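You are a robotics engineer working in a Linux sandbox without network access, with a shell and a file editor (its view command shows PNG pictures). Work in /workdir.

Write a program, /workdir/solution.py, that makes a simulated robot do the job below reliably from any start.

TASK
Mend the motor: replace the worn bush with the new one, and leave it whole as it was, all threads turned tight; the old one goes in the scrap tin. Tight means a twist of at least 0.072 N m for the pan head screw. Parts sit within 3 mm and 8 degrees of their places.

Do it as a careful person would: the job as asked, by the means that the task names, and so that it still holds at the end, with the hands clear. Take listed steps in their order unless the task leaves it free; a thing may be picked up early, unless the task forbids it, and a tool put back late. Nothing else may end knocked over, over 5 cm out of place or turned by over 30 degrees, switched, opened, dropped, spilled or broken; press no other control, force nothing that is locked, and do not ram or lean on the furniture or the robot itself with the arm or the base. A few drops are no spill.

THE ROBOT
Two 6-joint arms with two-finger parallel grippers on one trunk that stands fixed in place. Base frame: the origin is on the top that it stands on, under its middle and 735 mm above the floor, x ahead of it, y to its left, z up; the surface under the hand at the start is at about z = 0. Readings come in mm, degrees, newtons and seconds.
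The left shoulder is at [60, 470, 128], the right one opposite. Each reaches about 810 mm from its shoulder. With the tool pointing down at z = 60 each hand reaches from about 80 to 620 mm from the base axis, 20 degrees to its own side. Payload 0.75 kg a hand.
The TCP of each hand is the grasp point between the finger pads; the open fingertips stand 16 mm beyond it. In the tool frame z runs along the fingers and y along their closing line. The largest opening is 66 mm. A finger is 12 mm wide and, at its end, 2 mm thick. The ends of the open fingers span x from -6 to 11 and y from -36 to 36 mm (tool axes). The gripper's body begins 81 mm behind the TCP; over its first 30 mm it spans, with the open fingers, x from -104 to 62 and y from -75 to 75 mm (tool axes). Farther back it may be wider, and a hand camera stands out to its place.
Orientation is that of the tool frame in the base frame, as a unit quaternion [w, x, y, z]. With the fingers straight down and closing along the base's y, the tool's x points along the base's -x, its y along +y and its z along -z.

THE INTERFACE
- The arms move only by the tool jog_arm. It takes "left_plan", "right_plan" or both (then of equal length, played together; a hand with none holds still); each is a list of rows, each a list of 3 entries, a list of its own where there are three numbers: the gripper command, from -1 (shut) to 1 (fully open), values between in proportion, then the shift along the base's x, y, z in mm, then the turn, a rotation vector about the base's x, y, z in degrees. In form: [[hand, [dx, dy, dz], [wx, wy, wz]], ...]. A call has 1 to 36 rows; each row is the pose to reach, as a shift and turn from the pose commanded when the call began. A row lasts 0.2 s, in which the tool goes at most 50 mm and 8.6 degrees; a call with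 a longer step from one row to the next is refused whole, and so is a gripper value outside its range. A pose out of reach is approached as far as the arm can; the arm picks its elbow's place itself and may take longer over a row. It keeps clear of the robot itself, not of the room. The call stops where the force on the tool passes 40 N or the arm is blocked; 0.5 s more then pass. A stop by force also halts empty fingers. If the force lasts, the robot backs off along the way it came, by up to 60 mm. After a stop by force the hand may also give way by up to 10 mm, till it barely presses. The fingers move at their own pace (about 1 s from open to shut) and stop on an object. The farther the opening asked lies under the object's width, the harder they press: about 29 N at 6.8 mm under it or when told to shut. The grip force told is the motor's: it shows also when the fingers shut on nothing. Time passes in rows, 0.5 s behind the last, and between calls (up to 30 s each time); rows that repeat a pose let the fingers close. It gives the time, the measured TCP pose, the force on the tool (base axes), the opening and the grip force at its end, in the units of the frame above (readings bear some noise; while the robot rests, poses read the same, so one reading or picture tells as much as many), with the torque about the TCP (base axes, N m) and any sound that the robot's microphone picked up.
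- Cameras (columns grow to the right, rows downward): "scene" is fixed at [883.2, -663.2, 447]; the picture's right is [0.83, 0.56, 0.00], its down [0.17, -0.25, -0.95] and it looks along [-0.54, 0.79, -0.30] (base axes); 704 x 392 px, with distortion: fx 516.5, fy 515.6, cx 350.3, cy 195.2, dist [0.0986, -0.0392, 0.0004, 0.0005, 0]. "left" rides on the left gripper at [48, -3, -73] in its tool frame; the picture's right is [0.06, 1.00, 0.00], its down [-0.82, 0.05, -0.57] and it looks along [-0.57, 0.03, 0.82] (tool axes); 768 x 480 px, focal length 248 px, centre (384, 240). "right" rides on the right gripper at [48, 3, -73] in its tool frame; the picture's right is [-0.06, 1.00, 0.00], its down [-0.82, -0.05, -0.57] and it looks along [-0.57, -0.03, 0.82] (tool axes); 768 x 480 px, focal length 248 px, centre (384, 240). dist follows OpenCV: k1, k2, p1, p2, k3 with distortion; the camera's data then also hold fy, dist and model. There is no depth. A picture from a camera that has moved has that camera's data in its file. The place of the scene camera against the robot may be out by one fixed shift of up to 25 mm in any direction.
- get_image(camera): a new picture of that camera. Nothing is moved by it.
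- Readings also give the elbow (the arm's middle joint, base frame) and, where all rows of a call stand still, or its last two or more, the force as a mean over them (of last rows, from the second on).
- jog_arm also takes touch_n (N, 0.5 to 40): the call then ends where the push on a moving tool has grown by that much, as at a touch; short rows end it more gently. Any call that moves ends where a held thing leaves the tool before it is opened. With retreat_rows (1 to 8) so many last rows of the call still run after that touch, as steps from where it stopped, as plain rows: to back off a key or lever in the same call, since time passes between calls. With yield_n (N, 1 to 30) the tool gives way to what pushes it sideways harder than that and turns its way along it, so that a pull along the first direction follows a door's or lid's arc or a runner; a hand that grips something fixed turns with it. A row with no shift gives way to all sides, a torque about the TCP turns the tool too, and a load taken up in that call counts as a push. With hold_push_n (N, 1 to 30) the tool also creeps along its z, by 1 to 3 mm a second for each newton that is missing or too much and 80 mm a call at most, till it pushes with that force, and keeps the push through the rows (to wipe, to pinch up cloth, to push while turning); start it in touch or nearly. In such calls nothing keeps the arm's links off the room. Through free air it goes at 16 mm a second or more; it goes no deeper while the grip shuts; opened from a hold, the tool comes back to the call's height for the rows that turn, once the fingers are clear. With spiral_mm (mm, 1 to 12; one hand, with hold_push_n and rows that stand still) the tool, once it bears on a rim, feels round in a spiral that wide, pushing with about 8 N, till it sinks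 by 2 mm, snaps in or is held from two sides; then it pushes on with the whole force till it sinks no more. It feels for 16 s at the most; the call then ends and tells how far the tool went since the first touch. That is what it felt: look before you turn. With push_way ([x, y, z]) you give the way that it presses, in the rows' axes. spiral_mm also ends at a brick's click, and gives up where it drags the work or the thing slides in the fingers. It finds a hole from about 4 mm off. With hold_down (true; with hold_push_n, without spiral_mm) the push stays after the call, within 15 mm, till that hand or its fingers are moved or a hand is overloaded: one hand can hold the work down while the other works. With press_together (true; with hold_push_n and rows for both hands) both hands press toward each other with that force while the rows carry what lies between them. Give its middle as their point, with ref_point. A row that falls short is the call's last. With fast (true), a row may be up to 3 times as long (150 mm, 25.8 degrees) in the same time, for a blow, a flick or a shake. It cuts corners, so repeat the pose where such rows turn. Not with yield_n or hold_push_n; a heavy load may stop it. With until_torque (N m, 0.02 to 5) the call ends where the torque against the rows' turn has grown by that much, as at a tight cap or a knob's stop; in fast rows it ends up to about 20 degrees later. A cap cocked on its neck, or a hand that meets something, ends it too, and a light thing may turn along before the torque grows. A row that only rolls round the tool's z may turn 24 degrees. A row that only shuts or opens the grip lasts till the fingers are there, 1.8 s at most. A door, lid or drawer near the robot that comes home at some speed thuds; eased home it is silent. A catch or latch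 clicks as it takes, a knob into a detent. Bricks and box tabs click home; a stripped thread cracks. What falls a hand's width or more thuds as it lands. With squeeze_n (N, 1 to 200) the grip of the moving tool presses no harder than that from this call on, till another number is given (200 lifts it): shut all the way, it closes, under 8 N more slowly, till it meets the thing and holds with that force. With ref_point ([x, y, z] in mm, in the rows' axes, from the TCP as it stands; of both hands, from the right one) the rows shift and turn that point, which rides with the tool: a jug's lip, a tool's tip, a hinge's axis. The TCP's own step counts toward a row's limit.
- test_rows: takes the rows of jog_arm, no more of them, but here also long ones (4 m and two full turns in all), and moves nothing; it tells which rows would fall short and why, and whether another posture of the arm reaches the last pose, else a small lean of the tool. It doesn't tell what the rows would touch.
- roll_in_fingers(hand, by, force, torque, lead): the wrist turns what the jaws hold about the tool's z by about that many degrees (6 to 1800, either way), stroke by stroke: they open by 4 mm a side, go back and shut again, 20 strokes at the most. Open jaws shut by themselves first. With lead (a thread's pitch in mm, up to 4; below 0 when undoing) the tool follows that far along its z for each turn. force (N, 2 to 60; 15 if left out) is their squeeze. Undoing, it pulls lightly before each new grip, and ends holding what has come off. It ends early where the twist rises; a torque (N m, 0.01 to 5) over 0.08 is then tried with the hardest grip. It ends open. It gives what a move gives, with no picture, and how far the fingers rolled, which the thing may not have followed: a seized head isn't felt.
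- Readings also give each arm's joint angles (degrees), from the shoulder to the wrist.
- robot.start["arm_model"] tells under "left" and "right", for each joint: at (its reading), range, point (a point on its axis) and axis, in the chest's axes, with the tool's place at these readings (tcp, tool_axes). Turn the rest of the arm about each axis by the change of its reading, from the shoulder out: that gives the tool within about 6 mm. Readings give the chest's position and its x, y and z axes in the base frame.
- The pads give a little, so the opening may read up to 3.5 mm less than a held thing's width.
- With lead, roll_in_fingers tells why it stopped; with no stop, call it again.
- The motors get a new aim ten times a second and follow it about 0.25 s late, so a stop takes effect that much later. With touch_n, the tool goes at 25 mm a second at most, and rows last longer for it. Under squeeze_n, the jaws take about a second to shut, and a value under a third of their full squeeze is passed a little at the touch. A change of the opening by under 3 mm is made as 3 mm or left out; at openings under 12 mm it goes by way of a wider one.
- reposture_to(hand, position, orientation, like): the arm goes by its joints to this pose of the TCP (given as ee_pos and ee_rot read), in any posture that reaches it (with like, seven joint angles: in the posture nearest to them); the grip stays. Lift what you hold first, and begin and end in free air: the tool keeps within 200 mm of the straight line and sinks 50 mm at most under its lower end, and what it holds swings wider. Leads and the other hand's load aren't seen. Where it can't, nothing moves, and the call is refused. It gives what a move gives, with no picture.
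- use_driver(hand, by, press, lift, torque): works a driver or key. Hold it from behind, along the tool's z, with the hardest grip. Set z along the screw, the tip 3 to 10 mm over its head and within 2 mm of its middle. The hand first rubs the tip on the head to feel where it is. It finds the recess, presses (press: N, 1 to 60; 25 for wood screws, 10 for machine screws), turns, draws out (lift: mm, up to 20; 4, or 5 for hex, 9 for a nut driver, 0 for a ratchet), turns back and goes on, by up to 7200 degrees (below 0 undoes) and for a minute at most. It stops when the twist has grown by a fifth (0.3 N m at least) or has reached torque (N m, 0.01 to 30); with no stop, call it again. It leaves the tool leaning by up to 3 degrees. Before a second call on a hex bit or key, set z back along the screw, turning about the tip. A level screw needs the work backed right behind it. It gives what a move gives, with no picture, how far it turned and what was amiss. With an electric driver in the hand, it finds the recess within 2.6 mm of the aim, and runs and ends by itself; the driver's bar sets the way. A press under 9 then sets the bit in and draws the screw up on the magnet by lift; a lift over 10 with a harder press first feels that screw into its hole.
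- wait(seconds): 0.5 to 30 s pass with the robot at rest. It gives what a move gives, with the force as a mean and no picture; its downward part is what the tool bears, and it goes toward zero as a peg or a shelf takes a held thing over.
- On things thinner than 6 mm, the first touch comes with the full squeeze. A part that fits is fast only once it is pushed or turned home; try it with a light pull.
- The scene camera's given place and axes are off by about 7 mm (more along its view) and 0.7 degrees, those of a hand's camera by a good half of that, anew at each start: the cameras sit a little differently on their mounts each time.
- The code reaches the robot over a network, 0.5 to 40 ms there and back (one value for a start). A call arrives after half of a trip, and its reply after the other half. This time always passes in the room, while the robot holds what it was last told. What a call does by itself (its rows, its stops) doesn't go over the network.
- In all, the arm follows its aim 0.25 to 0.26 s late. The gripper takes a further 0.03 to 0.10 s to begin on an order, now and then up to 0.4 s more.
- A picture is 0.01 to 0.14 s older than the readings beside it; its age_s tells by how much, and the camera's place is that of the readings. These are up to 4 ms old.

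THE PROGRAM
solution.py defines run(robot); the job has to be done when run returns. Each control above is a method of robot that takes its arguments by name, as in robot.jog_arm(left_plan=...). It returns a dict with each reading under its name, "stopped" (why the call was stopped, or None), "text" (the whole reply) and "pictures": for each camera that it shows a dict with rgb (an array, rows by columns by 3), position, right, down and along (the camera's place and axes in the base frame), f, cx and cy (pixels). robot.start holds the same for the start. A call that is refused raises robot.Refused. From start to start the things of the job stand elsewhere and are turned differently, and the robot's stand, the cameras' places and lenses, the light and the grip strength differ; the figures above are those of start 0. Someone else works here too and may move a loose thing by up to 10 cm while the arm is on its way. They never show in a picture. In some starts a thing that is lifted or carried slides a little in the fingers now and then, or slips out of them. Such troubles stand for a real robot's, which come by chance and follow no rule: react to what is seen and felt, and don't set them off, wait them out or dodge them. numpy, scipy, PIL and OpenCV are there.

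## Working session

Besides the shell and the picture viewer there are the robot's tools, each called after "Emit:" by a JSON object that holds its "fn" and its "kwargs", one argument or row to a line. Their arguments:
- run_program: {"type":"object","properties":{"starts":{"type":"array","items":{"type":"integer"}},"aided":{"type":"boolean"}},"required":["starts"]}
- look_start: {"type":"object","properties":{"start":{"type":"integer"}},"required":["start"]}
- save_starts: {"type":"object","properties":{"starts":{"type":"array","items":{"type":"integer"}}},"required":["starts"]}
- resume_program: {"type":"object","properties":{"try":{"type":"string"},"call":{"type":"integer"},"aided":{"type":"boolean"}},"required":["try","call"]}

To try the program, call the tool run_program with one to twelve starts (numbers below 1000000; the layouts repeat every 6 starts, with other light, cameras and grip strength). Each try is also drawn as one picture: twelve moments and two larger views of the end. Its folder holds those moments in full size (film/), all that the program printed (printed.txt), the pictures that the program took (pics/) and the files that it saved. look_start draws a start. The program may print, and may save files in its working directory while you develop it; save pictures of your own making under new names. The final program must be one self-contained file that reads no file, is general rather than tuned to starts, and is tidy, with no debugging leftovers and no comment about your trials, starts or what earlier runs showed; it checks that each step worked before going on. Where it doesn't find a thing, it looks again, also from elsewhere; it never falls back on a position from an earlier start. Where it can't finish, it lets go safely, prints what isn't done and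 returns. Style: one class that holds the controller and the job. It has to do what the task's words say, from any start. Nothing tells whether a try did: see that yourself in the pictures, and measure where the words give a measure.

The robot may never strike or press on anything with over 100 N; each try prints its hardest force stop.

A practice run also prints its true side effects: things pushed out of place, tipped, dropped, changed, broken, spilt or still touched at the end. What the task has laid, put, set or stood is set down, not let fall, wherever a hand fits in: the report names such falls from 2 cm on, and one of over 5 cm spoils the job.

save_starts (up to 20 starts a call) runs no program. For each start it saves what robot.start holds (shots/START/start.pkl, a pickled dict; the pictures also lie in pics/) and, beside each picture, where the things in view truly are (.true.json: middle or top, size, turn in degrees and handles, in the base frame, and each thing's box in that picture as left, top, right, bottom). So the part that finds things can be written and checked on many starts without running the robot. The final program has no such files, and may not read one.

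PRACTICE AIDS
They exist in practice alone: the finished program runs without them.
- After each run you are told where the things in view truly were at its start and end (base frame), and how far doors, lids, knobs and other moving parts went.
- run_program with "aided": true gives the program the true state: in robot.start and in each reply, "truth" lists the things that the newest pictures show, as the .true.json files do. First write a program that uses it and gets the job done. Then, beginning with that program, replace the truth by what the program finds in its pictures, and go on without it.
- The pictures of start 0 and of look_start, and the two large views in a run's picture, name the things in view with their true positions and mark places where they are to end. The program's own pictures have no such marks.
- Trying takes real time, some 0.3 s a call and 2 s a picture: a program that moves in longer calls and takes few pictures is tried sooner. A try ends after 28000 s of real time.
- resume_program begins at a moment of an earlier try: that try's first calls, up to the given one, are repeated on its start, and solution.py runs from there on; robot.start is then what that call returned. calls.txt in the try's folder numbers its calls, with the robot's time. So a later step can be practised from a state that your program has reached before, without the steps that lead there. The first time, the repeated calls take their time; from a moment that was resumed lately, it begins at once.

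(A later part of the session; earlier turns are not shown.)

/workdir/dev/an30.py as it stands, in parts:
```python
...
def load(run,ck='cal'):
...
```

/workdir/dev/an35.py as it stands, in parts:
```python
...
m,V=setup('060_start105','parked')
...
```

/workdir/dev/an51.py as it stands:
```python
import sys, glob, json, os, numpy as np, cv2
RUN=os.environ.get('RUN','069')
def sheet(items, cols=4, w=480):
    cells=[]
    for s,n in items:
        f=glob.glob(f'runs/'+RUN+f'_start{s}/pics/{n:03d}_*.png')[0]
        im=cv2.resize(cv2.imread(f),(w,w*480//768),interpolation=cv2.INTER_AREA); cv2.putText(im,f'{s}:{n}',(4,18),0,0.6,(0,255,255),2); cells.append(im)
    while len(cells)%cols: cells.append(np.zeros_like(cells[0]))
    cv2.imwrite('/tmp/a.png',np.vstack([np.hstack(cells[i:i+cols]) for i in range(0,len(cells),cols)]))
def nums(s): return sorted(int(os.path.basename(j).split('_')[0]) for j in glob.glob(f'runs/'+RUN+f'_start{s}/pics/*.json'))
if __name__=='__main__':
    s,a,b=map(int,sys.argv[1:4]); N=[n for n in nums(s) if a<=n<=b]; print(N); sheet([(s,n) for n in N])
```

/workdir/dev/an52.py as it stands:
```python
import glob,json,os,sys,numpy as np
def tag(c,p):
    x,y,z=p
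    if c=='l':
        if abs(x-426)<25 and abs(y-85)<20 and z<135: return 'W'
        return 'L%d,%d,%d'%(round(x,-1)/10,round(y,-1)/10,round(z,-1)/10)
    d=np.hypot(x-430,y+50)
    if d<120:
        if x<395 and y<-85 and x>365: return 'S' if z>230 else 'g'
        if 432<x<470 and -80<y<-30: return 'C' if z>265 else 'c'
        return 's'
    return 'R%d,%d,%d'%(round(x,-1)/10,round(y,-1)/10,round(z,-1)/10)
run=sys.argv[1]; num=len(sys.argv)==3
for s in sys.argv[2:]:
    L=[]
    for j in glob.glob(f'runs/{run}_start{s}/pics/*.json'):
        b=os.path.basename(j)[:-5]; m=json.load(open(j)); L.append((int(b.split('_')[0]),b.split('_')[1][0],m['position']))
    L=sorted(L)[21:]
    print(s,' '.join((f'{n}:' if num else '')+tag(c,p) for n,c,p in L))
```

View /tmp/a.png

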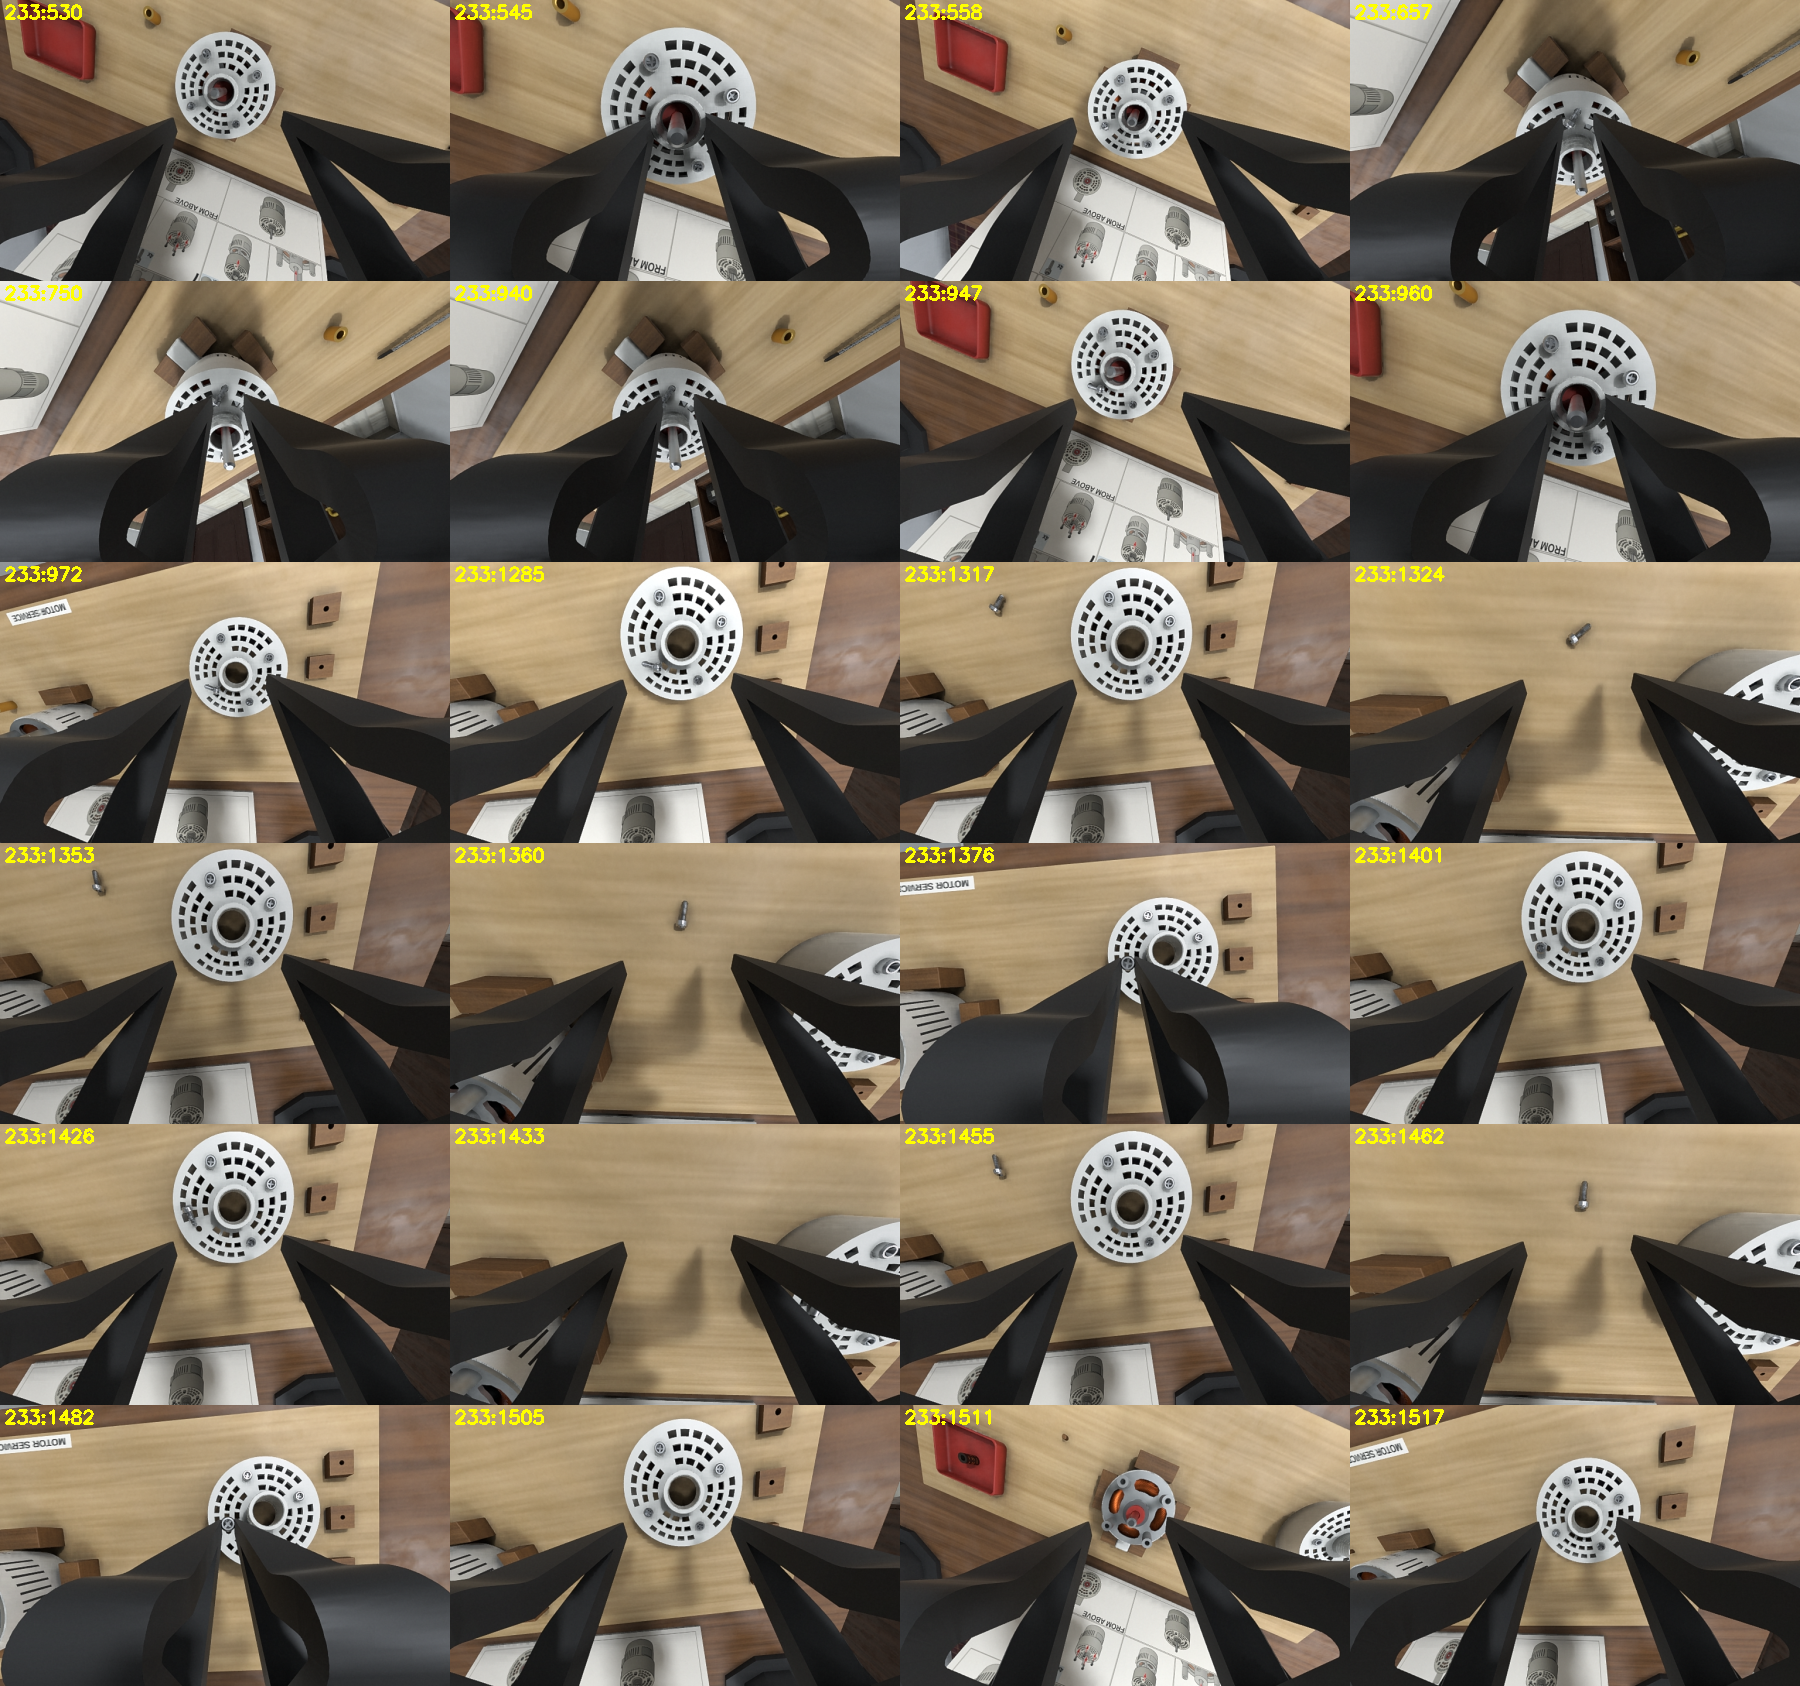

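```bash
cd /workdir; for s in 174 212 227 229 230; do python3 dev/an52.py 073 $s | cut -c1-1300; done
```

```text
174 83:S 179:s 196:s 220:s 362:s 374:s 386:s 476:s 562:C 568:C 574:c 585:R52,-33,22 591:S 597:g 608:R32,-25,15 616:R32,-25,9 625:R32,-25,14 631:S 638:g 649:R33,-30,14 655:S 661:g 671:R31,-36,14 677:S 686:g 697:R30,-2,15 704:L35,26,28 709:L29,10,15 718:L29,10,10 722:L33,28,14 734:L37,18,28 738:L42,14,14 745:L42,14,9 755:L29,10,15 762:R30,-2,14 768:R30,-2,9 772:S 791:S 798:R31,-36,14 806:R31,-36,8 810:S 820:R31,-36,15 828:R31,-36,9 833:S 852:S 858:R33,-30,14 866:R33,-30,10 870:S 892:S 906:g 917:S 923:R32,-25,14 931:R32,-25,9 935:S 955:S 962:R51,-31,20 968:C 974:R53,-33,21 984:R52,-32,16 998:W 1000:C 1003:c 1021:W 1031:W 1044:C 1050:C 1054:S 1153:s 1241:s 1298:s 1349:s 1455:s 1523:s 1557:s
212 83:S 179:s 330:s 416:s 502:C 507:C 516:c 527:R52,-34,22 534:S 543:g 553:R32,-24,15 559:S 571:g 581:R33,-30,15 587:S 594:g 604:R32,-35,15 611:S 618:g 628:R30,-2,15 635:L36,26,28 640:L29,10,14 648:L29,10,9 652:L33,29,14 665:L38,18,28 669:L42,14,14 677:L42,14,9 687:L29,10,15 694:R30,-2,14 698:R30,-1,27 704:L33,7,14 711:L33,6,9 721:L29,10,14 728:R30,-2,14 737:R30,-1,10 741:S 759:S 765:R31,-36,14 771:R31,-35,8 775:S 787:S 792:R32,-30,14 800:R33,-30,10 804:S 823:S 831:g 841:S 846:R32,-25,14 854:R32,-24,9 858:S 879:S 886:R50,-32,20 892:C 898:R52,-33,21 905:R52,-32,16 913:R52,-34,21 920:R50,-31,20 926:C 932:R52,-33,21 938:R51,-32,16 946:W 948:C 951:c 956:W 968:W 979:C 984:C 988:S 1081:s 1244:s 1340:s
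227 83:S 180:s 332:s 419:s 503:C 508:C 518:c 530:R52,-34,22 536:S 545:g 556:R32,-24,15 562:S 569:g 579:R32,-30,15 585:S 593:g 604:R31,-36,15 610:S 616:g 627:R30,-1,15 634:L35,26,28 640:L29,11,15 646:L29,10,9 650:L33,29,14 662:L37,19,28 666:L42,15,14 672:L42,15,9 682:L29,11,15 690:R30,-2,14 694:R30,-1,27 700:L35,13,15 707:L36,13,10 717:L29,10,15 724:R30,-2,14 734:R30,-1,10 739:S 761:S 767:R31,-36,14 773:R31,-35,8 777:S 790:S 796:R32,-30,14 804:R32,-30,10 808:S 832:S 839:g 849:S 855:R32,-24,14 863:R32,-24,9 867:S 877:S 884:R50,-32,20 890:C 896:R52,-34,21 905:R52,-32,16 912:W 914:C 918:c 925:W 939:W 942:c 956:W 967:W 979:C 984:C 988:S 1085:s 1181:s 1246:s 1343:s 1406:s
229 83:S 178:s 329:s 380:s 396:s 413:s 429:s 463:s 485:s 572:C 577:C 583:c 594:R52,-33,21 600:S 606:g 617:R32,-25,14 623:S 629:g 639:R32,-31,15 645:S 653:g 664:R31,-36,14 670:S 679:g 689:R31,-2,15 696:L35,26,28 702:L29,10,15 708:L29,10,9 712:L33,29,14 724:L38,18,28 728:L42,15,15 738:L43,15,10 748:L29,10,15 756:R31,-2,14 769:R31,-2,9 773:S 798:S 804:R31,-36,14 811:R31,-36,8 815:S 831:S 837:R32,-30,14 844:R33,-30,10 848:S 864:S 871:R32,-25,14 878:R32,-25,8 882:S 894:S 903:g 911:S 921:g 932:R32,-25,15 936:R32,-25,14 942:R32,-25,8 946:S 964:S 971:R50,-32,20 977:C 983:R52,-33,21 991:R52,-32,16 1000:W 1002:C 1005:c 1018:W 1032:W 1043:C 1048:C 1052:S 1148:s 1313:s 1413:s
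230 83:S 179:s 333:s 379:s 438:s 451:s 541:C 546:C 552:c 564:R52,-33,22 570:S 583:g 594:R32,-24,15 600:S 607:g 615:S 623:g 633:R32,-30,15 639:S 647:g 657:R31,-36,14 663:S 675:g 685:R30,-1,15 693:L35,26,28 698:L29,10,14 708:L29,10,9 712:L33,29,14 724:L38,18,28 728:L42,14,14 738:L43,14,9 749:L29,10,14 756:R30,-2,14 765:R30,-1,10 769:S 787:S 793:R31,-36,15 801:R31,-35,9 805:S 815:S 821:R32,-30,14 829:R32,-30,10 833:S 850:S 856:R32,-25,14 863:R32,-24,8 867:S 878:S 885:R50,-32,20 891:C 897:R52,-34,21 904:R52,-32,16 911:W 914:C 917:c 922:W 933:W 945:C 950:C 954:S 1068:s 1150:s 1231:s 1326:s
```

View /workdir/runs/073_start233/film.png

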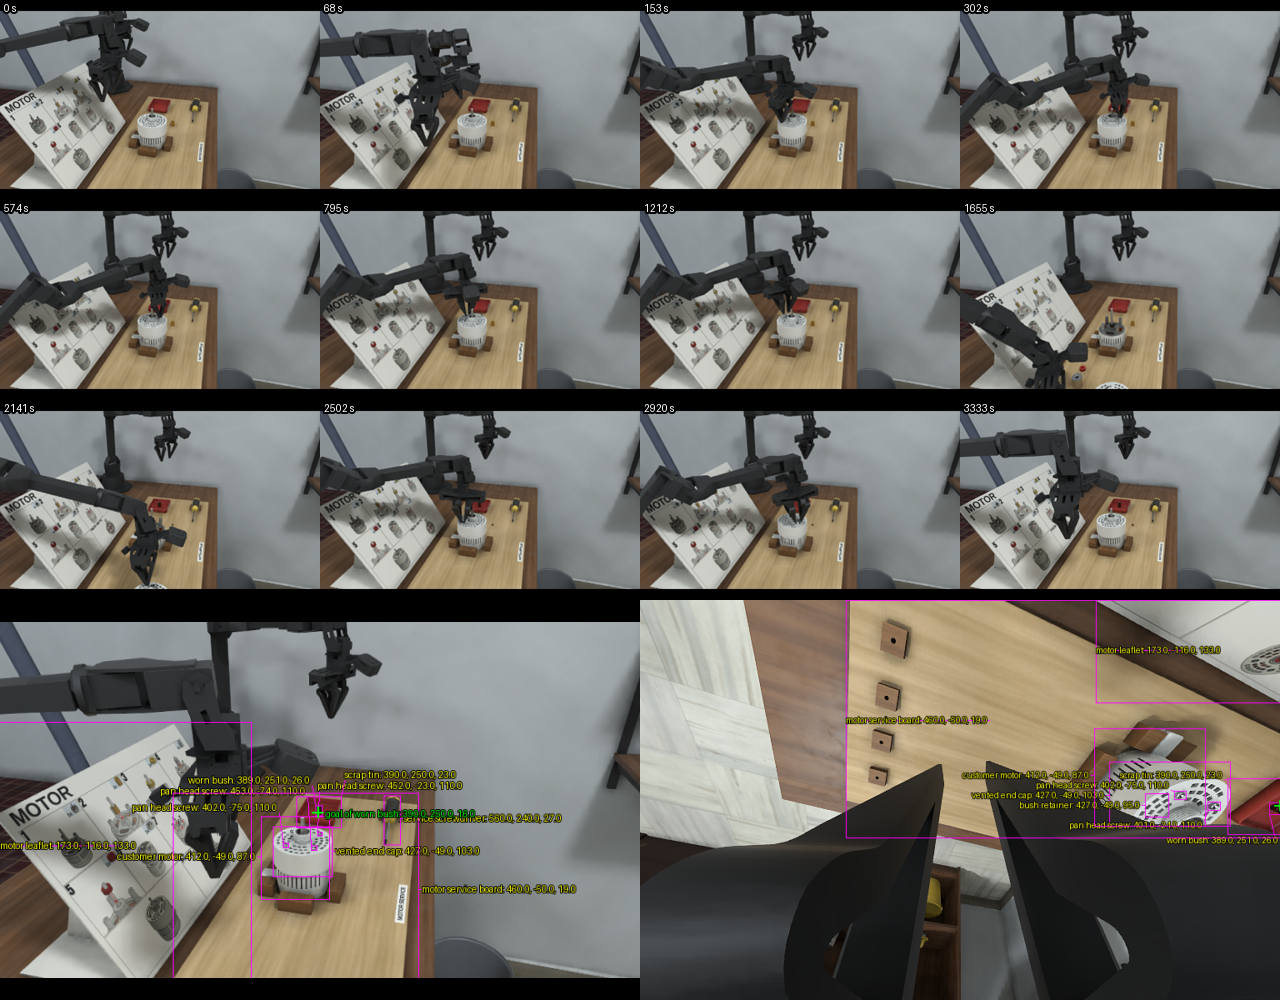

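```bash
cd /workdir; RUN=073 python3 - <<'EOF'
import sys; sys.path.insert(0,'dev')
import an51
an51.sheet([(174,608),(174,616),(174,810),(174,820),(212,687),(212,698),(212,905),(212,913),(227,682),(227,694),(227,918),(227,942),(229,894),(229,911),(229,932),(229,964),(230,607),(230,615),(230,623),(230,633)],cols=4,w=450)
EOF
for s in 174 212 229 230; do echo "== $s"; done; sed -n '800,816p' runs/073_start174/calls.txt | tr '\n' ';'; echo; sed -n '898,912p' runs/073_start212/calls.txt | tr '\n' ';'; echo; sed -n '603,616p' runs/073_start230/calls.txt | tr '\n' ';'
```

```text
== 174
== 212
== 229
== 230
800 1341.6 s jog_arm;801 1342.5 s jog_arm;802 1343.5 s jog_arm;803 1344.5 s wait;804 1344.5 s get_image;805 1347.1 s jog_arm;806 1350.3 s jog_arm;807 1351.3 s wait;808 1351.3 s get_image;809 1353.6 s jog_arm;810 1354.6 s jog_arm;811 1355.5 s jog_arm;812 1356.5 s jog_arm;813 1357.4 s jog_arm;814 1358.4 s jog_arm;815 1359.3 s jog_arm;816 1360.5 s jog_arm;
898 1494.5 s jog_arm;899 1495.6 s jog_arm;900 1496.5 s jog_arm;901 1497.5 s jog_arm;902 1498.4 s jog_arm;903 1499.4 s wait;904 1499.5 s get_image;905 1500.8 s jog_arm;906 1504.4 s jog_arm;907 1505.7 s jog_arm;908 1507.0 s jog_arm;909 1508.2 s jog_arm;910 1509.1 s jog_arm;911 1510.0 s jog_arm;912 1511.0 s jog_arm;
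603 1151.0 s wait;604 1151.0 s get_image;605 1151.8 s jog_arm;606 1153.8 s jog_arm;607 1154.9 s jog_arm;608 1155.8 s jog_arm;609 1156.7 s jog_arm;610 1157.6 s jog_arm;611 1158.5 s jog_arm;612 1159.5 s jog_arm;613 1160.4 s jog_arm;614 1162.0 s jog_arm;615 1163.0 s wait;616 1163.0 s get_image;
```

View /tmp/a.png

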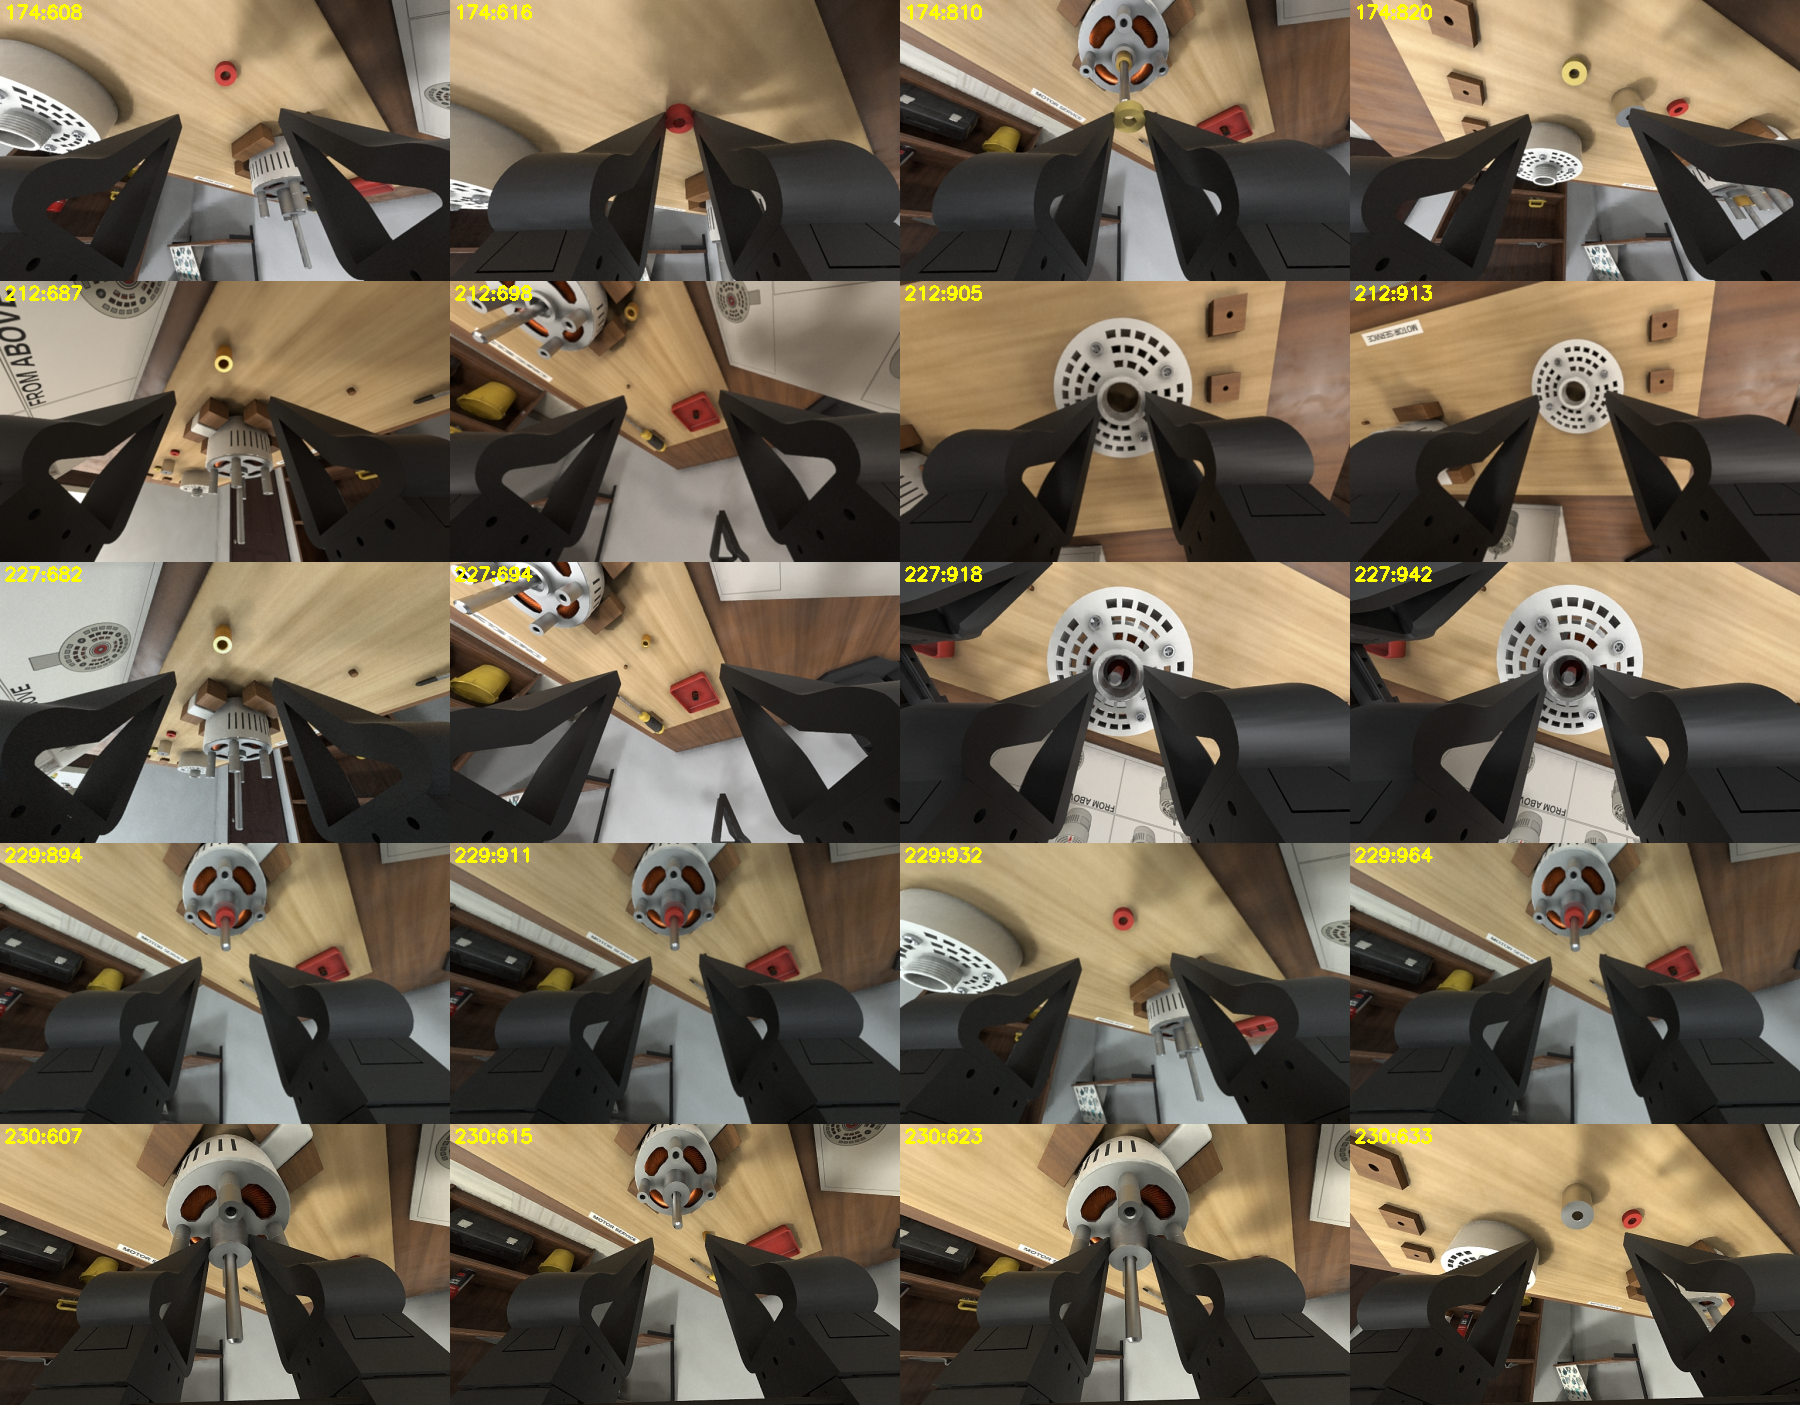

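```bash
cd /workdir; grep -n "def take_cap_off" -B32 -A34 dev/core.py; grep -n "def undo_screw" -B100 -A50 dev/core.py | sed -n 1,170p
```

```text
1469-                return None
1470-            cap = self.grip_cap(hand, found[0], self.cap_yaw(hand, self.motor[:3], found[1]))
1471-            self.screws_may_hold = cap is not None
1472-            if cap:
1473-                top, axes = self.pose(hand, cap.top)
1474-                self.glide(hand, top + 16 * UP, axes, cap.top, step=3, free=False)
1475-                self.log("cap lift", self.pose(hand, cap.top)[0] - top, self.reading[hand + "_ft_force"])
1476-                if self.pose(hand, cap.top)[0][2] < top[2] + 9 or self.reading[hand + "_ft_force"][2] < -7:
1477-                    self.glide(hand, top - UP, axes, cap.top, step=3, free=False)
1478-                    self.let_go(hand)
1479-                elif self.draw_off(hand, cap.top, about_z(self.motor[3]) @ cap.axes.T, CAP_CLEAR_Z - 6):
1480-                    return cap
1481-        raise Unfinished("the cap does not come off")
1482-
1483-    def stand_cap(self, hand, cap):
1484-        top = self.beside_motor(LAYOUT[BOSS]) + CAP_HEIGHT * UP
1485-        self.land(hand, top, self.carry_cap(hand, cap, top + 12 * UP), cap.top)
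1486-
1487-    def park_cap(self, hand):
1488-        """Takes the cap from the motor, or from wherever it has got to, and sees that it stands on its place."""
1489-        for _ in range(6):
1490-            with suppress(Slipped):
1491-                cap = self.is_at_shaft(BOSS) and self.lift_cap(hand)
1492-                if not cap:
1493-                    top, yaw = self.locate_cap(hand)
1494-                    if np.linalg.norm(self.places[BOSS] - self.beside_motor(LAYOUT[BOSS])) < 18:
1495-                        return top
1496-                    cap = self.grip_cap(hand, top, yaw)
1497-                if cap:
1498-                    self.stand_cap(hand, cap)
1499-        raise Unfinished("the cap could not be laid out")
1500-
1501:    def take_cap_off(self, hand):
1502-        self.places[BOSS] = self.on_shaft(BOARD_Z)
1503-        self.park_cap(hand)
1504-
1505-    def sight_screw(self, hand, near, reach):
1506-        return self.find_screw(self.look_down(hand, near, 130), near, reach)
1507-
1508-    def search_screw(self, hand):
1509-        for view in self.views_round(hand, self.beside_motor((20, -190))):
1510-            found = self.find_screw(view, np.r_[view["tcp"][:2], BOARD_Z], 130)
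1511-            if found and self.lean_for(hand, found[0], CAP_ROLL, 13.0) == 13.0:
1512-                found = self.sight_screw(hand, found[0], 24)
1513-                if found:
1514-                    return found
1515-        raise Unfinished("a screw that fell out of the cap was not found")
1516-
1517-    def take_stray(self, hand, head, axis):
1518-        """Moves a screw off the cap's top: by its head, shank or ends, whichever keeps the fingers clear of the boss."""
1519-        def room(ring, place, way):
1520-            sides = np.outer([-1, 1], np.cross(UP, way)) * (ring.opening / 2 + 2)
1521-            fingers = place + np.linspace(-5, 5, 5)[:, None, None] * way + sides
1522-            return min(22.0, np.linalg.norm((fingers - self.places[BOSS])[..., :2], axis=-1).min())
1523-
1524-        grips = zip(SCREW_GRIPS, head - np.outer([2, 10, 7], axis), (axis, axis, np.cross(UP, axis)))
1525-        slant = 12 * unit(np.cross(UP, head - self.places[BOSS]))
1526-        self.move_to_stage(hand, *max(grips, key=lambda grip: room(*grip)), slant)
1527-
1528-    def insert_screw(self, hand, ground, axis, hole):
1529-        """Takes a staged screw by its head and hangs it in a hole of the parked cap."""
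1530-        if not self.grasp_aslant(hand, SCREW_HEAD, ground, axis):
1531-            return
1532-        axis = unit(self.pose(hand)[1].T @ (axis + 0.17 * UP) * [1, 0, 1])
1533-        tip = self.in_tool(hand, ground + SCREW_HEAD.radius * UP) * [1, 0, 1] - (SCREW_LENGTH + 2) * axis
1534-        self.log("screw in hand", tip, axis, self.gap(hand))
1535-        axes = self.upright(hand, axis, hole, CAP_ROLL)
930-    def sight_cap(self, view):
931-        """Finds the cap on the motor. If it sits on the rim, the motor's place is taken from it."""
932-        found = self.find_cap(view, CAP_Z, self.motor[:3])
933-        self.log("cap moved", *(() if found is None else (found[0] - self.motor[:3], turn_of(found[1]), len(found[2]))))
934-        if found is not None and found[0][2] < CAP_Z + 2.8:
935-            self.motor[:2] = found[0][:2]
936-            self.motor[3] += wrap(bearing(found[1][:, 0]) - self.motor[3], 90)
937-        return found
938-
939-    def straddle_screw(self, hand, angle, risen):
940-        """Brings the open fingers down round a screw's head. Gives the joints and the lean there, and whether
941-        the screw lies behind the shaft, where the arm is stretched and the fingers have little room."""
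942-        place = self.screw_place(angle)
943-        outward = unit((place - self.shoulder[hand]) * [1, 1, 0])
944-        far = (place - self.motor[:3]) @ outward > SCREW_CIRCLE / 2
945-        lean = self.least_lean(hand, place + UP, 593.0 if far else 583.0)
946-        middle = wrap(bearing(self.attitude(hand, place, lean).T @ (place - self.on_shaft(SHAFT_Z))), 180 if far else 360)
947-        self.set_gap(hand, 19)
948-        if np.linalg.norm((self.pose(hand)[0] - place)[:2]) > 12:
949-            self.rise(hand, CAP_Z + 60)
950-            self.travel(hand, place + 60 * UP, lean, middle)
951-            self.sight_cap(self.look(hand))
952-        place = self.screw_place(angle) + 0.1 * lean * outward
953-        near = place + (risen + 9) * UP
954-        axes = self.attitude(hand, near, max(lean, self.least_lean(hand, near)), middle)
955-        self.glide(hand, near, axes, step=12)
956-        self.settle(hand, near, axes, within=1.2, height=3.0)
957-        axes = self.attitude(hand, place, lean, middle)
958-        low = place + (1.5 + risen / 2) * UP
959-        self.glide(hand, low, axes, step=3, free=False)
960-        offsets = self.errors[hand][:6]
961-        joints = self.inverse(hand, low - axes @ TIP, axes, self.joints[hand] + offsets)[0] - offsets
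962-        self.log("screw", angle, place, lean, middle, self.pose(hand)[0] - place)
963-        return joints, lean, far
964-
965-    def regrip(self, hand, rest, tap, gap):
966-        """Opens the fingers, rolls them back, taps them up or down if asked and shuts them on the head again."""
967-        aims = [self.aim[hand], np.r_[rest[:5], self.aim[hand][5]], *self.rolled(rest, self.aim[hand][5], rest[5])]
968-        if tap:
969-            aims += [np.r_[rest[0], self.height_tap(hand, tap), rest[2:]], rest]
970-        self.send(hand, aims + [rest] * 3, [15] * (len(aims) + 2) + [gap])
971-        return self.holds_head(hand) and self.reading[hand + "_gripper_force"] > 8.5
972-
973-    def holds_head(self, hand):
974-        return 6.9 < self.gap(hand) < 10.5
975-
976-    def leave_head(self, hand, roll):
977-        self.set_gap(hand, 15)
978-        self.send(hand, self.rolled(self.aim[hand], self.aim[hand][5], roll))
979-        self.set_gap(hand, 19)
980-
981-    def strokes(self, hand, angle, way, risen, hard):
982-        """Grips a screw's head anew for each stroke of the wrist, in (way 1) or out (-1), and gives the stroke's aims."""
983-        for _ in range(25):
984-            joints, lean, far = self.straddle_screw(hand, angle, risen)
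985-            span = way * (44 if hard else 54 if far else 100)
986-            rest = joints + (self.band(hand, joints) + self.band_shift[hand]).mean(0)
987-            rest[1:3] += min(0.5, 0.15 + 0.035 * lean)
988-            rest[5] = joints[5] - span / 2
989-            floor, misses = CAP_Z + 7 * np.sin(np.radians(lean)), 0
990-            while misses < 2:
991-                over, room = self.pose(hand)[0][2] - floor, CAP_Z + 2.5 + 0.8 * risen - floor
992-                astray = over > 0.8 * room or (way > 0 and not far and over < 0.4)
993-                held = self.regrip(hand, rest, astray * (0.45 * room - over), 0 if hard else 5.5)
994-                self.log("  " if held else "miss", f"risen {risen:.1f}", self.pose(hand)[0] - self.screw_place(angle), self.gap(hand), self.reading[hand + "_gripper_force"])
995-                misses = 0 if held else misses + 1
996-                if held:
997-                    yield np.array(self.rolled(rest, rest[5], rest[5] + span, 4 if hard else 23))
998-                    risen = np.clip(risen - (span - way * STROKE_LOSS) / 360 * PITCH, 0, THREAD_LENGTH)
999-            self.leave_head(hand, joints[5])
1000-            self.rise(hand, CAP_Z + 24)
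1001-            self.sight_cap(self.look(hand))
1002-        raise Unfinished("a screw's head could not be gripped")
1003-
1004-    def spin_screw(self, hand, angle, way, total, risen):
1005-        """Runs a loose screw in or out by so many degrees, with a light grip. Going in, that grip slips off
1006-        once the head is down; going out, a stroke that loses the head counts for little."""
1007-        for stroke in self.strokes(hand, angle, way, risen, hard=False):
1008-            span = abs(stroke[-1, 5] - self.joints[hand][5])
1009-            kept = self.send(hand, [*stroke, stroke[-1]])
1010-            total -= span - STROKE_LOSS if kept or way > 0 else STROKE_LOSS
1011-            if total <= 0:
1012-                return self.leave_head(hand, stroke[:, 5].mean())
1013-
1014-    def strain_screw(self, hand, angle, way, torque, tries):
1015-        """Works a screw with the hardest grip till, twice running, it withstands a torque going in or gives
1016-        way below it going out. Tells whether it did. A stroke that loses the head doesn't count."""
1017-        running = 0
1018-        for count, stroke in enumerate(self.strokes(hand, angle, way, 0.0, hard=True), 1):
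1019-            self.log("  before", self.pose(hand)[0] - self.screw_place(angle))
1020-            withstood = not self.send(hand, stroke, until_torque=torque)
1021-            self.log("torque", torque, withstood, self.joints[hand][5] - stroke[0, 5], self.pose(hand)[0] - self.screw_place(angle), self.gap(hand))
1022-            if self.holds_head(hand):
1023-                running = running + 1 if withstood == (way > 0) else 0
1024-                if withstood:
1025-                    self.send(hand, self.rolled(stroke[-1], self.aim[hand][5], stroke[-1, 5], 3))
1026-            if running == 2 or count == tries:
1027-                self.leave_head(hand, stroke[:, 5].mean())
1028-                return running == 2
1029-
1030:    def undo_screw(self, hand, angle):
1031-        if not self.strain_screw(hand, angle, -1, FIRM, 20):
1032-            raise Unfinished("a screw does not come loose")
1033-        self.spin_screw(hand, angle, -1, THREAD_TURN + 300, 0.0)
1034-
1035-    def tighten_screw(self, hand, angle):
1036-        self.spin_screw(hand, angle, 1, THREAD_TURN, THREAD_LENGTH)
1037-        if not self.strain_screw(hand, angle, 1, FIRM, 50):
1038-            raise Unfinished("a screw does not get tight")
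1039-        self.strain_screw(hand, angle, 1, TIGHT, 10)
1040-
1041-    # ---------------------------------------------------------------- handling
1042-
1043-    def on_shaft(self, z):
1044-        return np.r_[self.motor[:2], z]
1045-
1046-    def beside_motor(self, shift):
1047-        return np.r_[self.motor[:2] + shift, BOARD_Z]
1048-
1049-    def in_tool(self, hand, place):
1050-        position, axes = self.pose(hand, np.zeros(3))
1051-        return axes.T @ (place - position)
1052-
1053-    def is_at_shaft(self, ring):
1054-        return np.linalg.norm(self.places[ring][:2] - self.motor[:2]) < ring.radius + 15
1055-
1056-    def holds(self, hand, ring):
1057-        return (1.5 if ring in SCREW_GRIPS else 2 * ring.radius - 5) < self.gap(hand) < 2 * ring.radius + 2
1058-
1059-    def grasp(self, hand, ring, place, depth, axes, point=PAD):
1060-        """Lowers the open fingers so deep over a ring, to a place, and shuts them. Lets go again if they miss it.
1061-        A hard grip closes no farther than its full force needs, so it can't seize the shaft in the ring's stead."""
1062-        self.set_gap(hand, ring.opening)
1063-        self.glide(hand, place + depth * UP, axes, point, step=12)
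1064-        self.settle(hand, place + depth * UP, axes, point, within=2.0, height=4.0)
1065-        self.glide(hand, place, axes, point, step=4, free=False)
1066-        self.settle(hand, place, axes, point, within=1.0, height=0.9, tries=8)
1067-        closed = 0 if ring.soft or ring in SCREW_GRIPS else 2 * ring.radius - FULL_SQUEEZE
1068-        self.set_gap(hand, closed, squeeze_n=3 if ring.soft else 200)
1069-        if self.holds(hand, ring):
1070-            self.load[hand] = ring
1071-        else:
1072-            self.log("GRASP MISSED", ring.name, self.gap(hand))
1073-            self.let_go(hand, ring.opening)
1074-        return self.load[hand] is ring
1075-
1076-    def grasp_upright(self, hand, ring, foot, axes):
1077-        return self.grasp(hand, ring, foot + (ring.hold + 0.5) * UP, ring.height + 4.5 - ring.hold, axes)
1078-
1079-    def let_go(self, hand, gap=None):
1080-        """Opens the fingers, lifts them clear, and notes where their load was left."""
```

```bash
cd /workdir; sed -n '525,560p' runs/073_start233/calls.txt | tr '\n' ';'; echo; sed -n '640,690p' runs/073_start233/calls.txt | tr '\n' ';'; python3 - <<'EOF'
import cv2,json,numpy as np,glob
def proj(m,p):
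    v=np.array(p)-m['position']; z=v@m['along']; return np.array([v@m['right']/z*m['f']+m['cx'],v@m['down']/z*m['f']+m['cy']]),z
cells=[]
for n in (441,530,535,545,553,558,562,586,621,647,657,671):
    f=glob.glob(f'runs/073_start233/pics/{n:03d}_*.png')[0]; m=json.load(open(f[:-4]+'.json')); im=cv2.imread(f)
    (u,v),z=proj(m,[425,-45,118]); r=65/z*m['f']; M=np.array([[210/r,0,210-u*210/r],[0,210/r,210-v*210/r]])
    c=cv2.warpAffine(im,M,(420,420),flags=cv2.INTER_CUBIC); cv2.putText(c,str(n),(2,20),0,0.7,(0,255,255),2); cells.append(c)
cv2.imwrite('/tmp/a.png',np.vstack([np.hstack(cells[i:i+4]) for i in (0,4,8)]))
EOF
```

```text
525 1048.7 s jog_arm;526 1049.7 s wait;527 1049.7 s get_image;528 1051.2 s jog_arm;529 1052.2 s jog_arm;530 1053.1 s jog_arm;531 1054.5 s jog_arm;532 1057.2 s jog_arm;533 1058.6 s jog_arm;534 1061.7 s jog_arm;535 1063.1 s jog_arm;536 1066.6 s jog_arm;537 1068.0 s jog_arm;538 1071.6 s jog_arm;539 1072.9 s jog_arm;540 1076.5 s jog_arm;541 1077.8 s jog_arm;542 1081.0 s jog_arm;543 1082.4 s jog_arm;544 1086.0 s jog_arm;545 1087.3 s jog_arm;546 1090.9 s jog_arm;547 1092.3 s jog_arm;548 1095.8 s jog_arm;549 1097.1 s jog_arm;550 1100.7 s jog_arm;551 1102.0 s jog_arm;552 1105.6 s jog_arm;553 1107.0 s jog_arm;554 1108.1 s jog_arm;555 1108.8 s jog_arm;556 1110.2 s jog_arm;557 1110.9 s jog_arm;558 1112.5 s jog_arm;559 1115.8 s jog_arm;560 1116.8 s wait;
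640 1231.6 s jog_arm;641 1232.5 s jog_arm;642 1233.5 s jog_arm;643 1234.4 s jog_arm;644 1235.7 s jog_arm;645 1238.3 s jog_arm;646 1241.1 s jog_arm;647 1242.0 s jog_arm;648 1243.4 s jog_arm;649 1244.1 s jog_arm;650 1245.0 s jog_arm;651 1246.0 s wait;652 1246.1 s get_image;653 1246.9 s jog_arm;654 1247.8 s jog_arm;655 1249.3 s jog_arm;656 1251.8 s jog_arm;657 1255.0 s jog_arm;658 1255.9 s jog_arm;659 1257.0 s jog_arm;660 1258.0 s jog_arm;661 1258.9 s jog_arm;662 1259.9 s wait;663 1259.9 s get_image;664 1260.8 s jog_arm;665 1261.7 s jog_arm;666 1262.6 s jog_arm;667 1263.6 s jog_arm;668 1264.9 s jog_arm;669 1267.4 s jog_arm;670 1270.0 s jog_arm;671 1270.9 s jog_arm;672 1272.0 s jog_arm;673 1272.8 s jog_arm;674 1273.7 s jog_arm;675 1274.7 s wait;676 1274.8 s get_image;677 1275.6 s jog_arm;678 1276.5 s jog_arm;679 1277.7 s jog_arm;680 1280.2 s jog_arm;681 1282.3 s jog_arm;682 1283.2 s jog_arm;683 1284.4 s jog_arm;684 1285.1 s jog_arm;685 1286.0 s jog_arm;686 1287.1 s wait;687 1287.1 s get_image;688 1287.9 s jog_arm;689 1288.8 s jog_arm;690 1290.2 s jog_arm;
```

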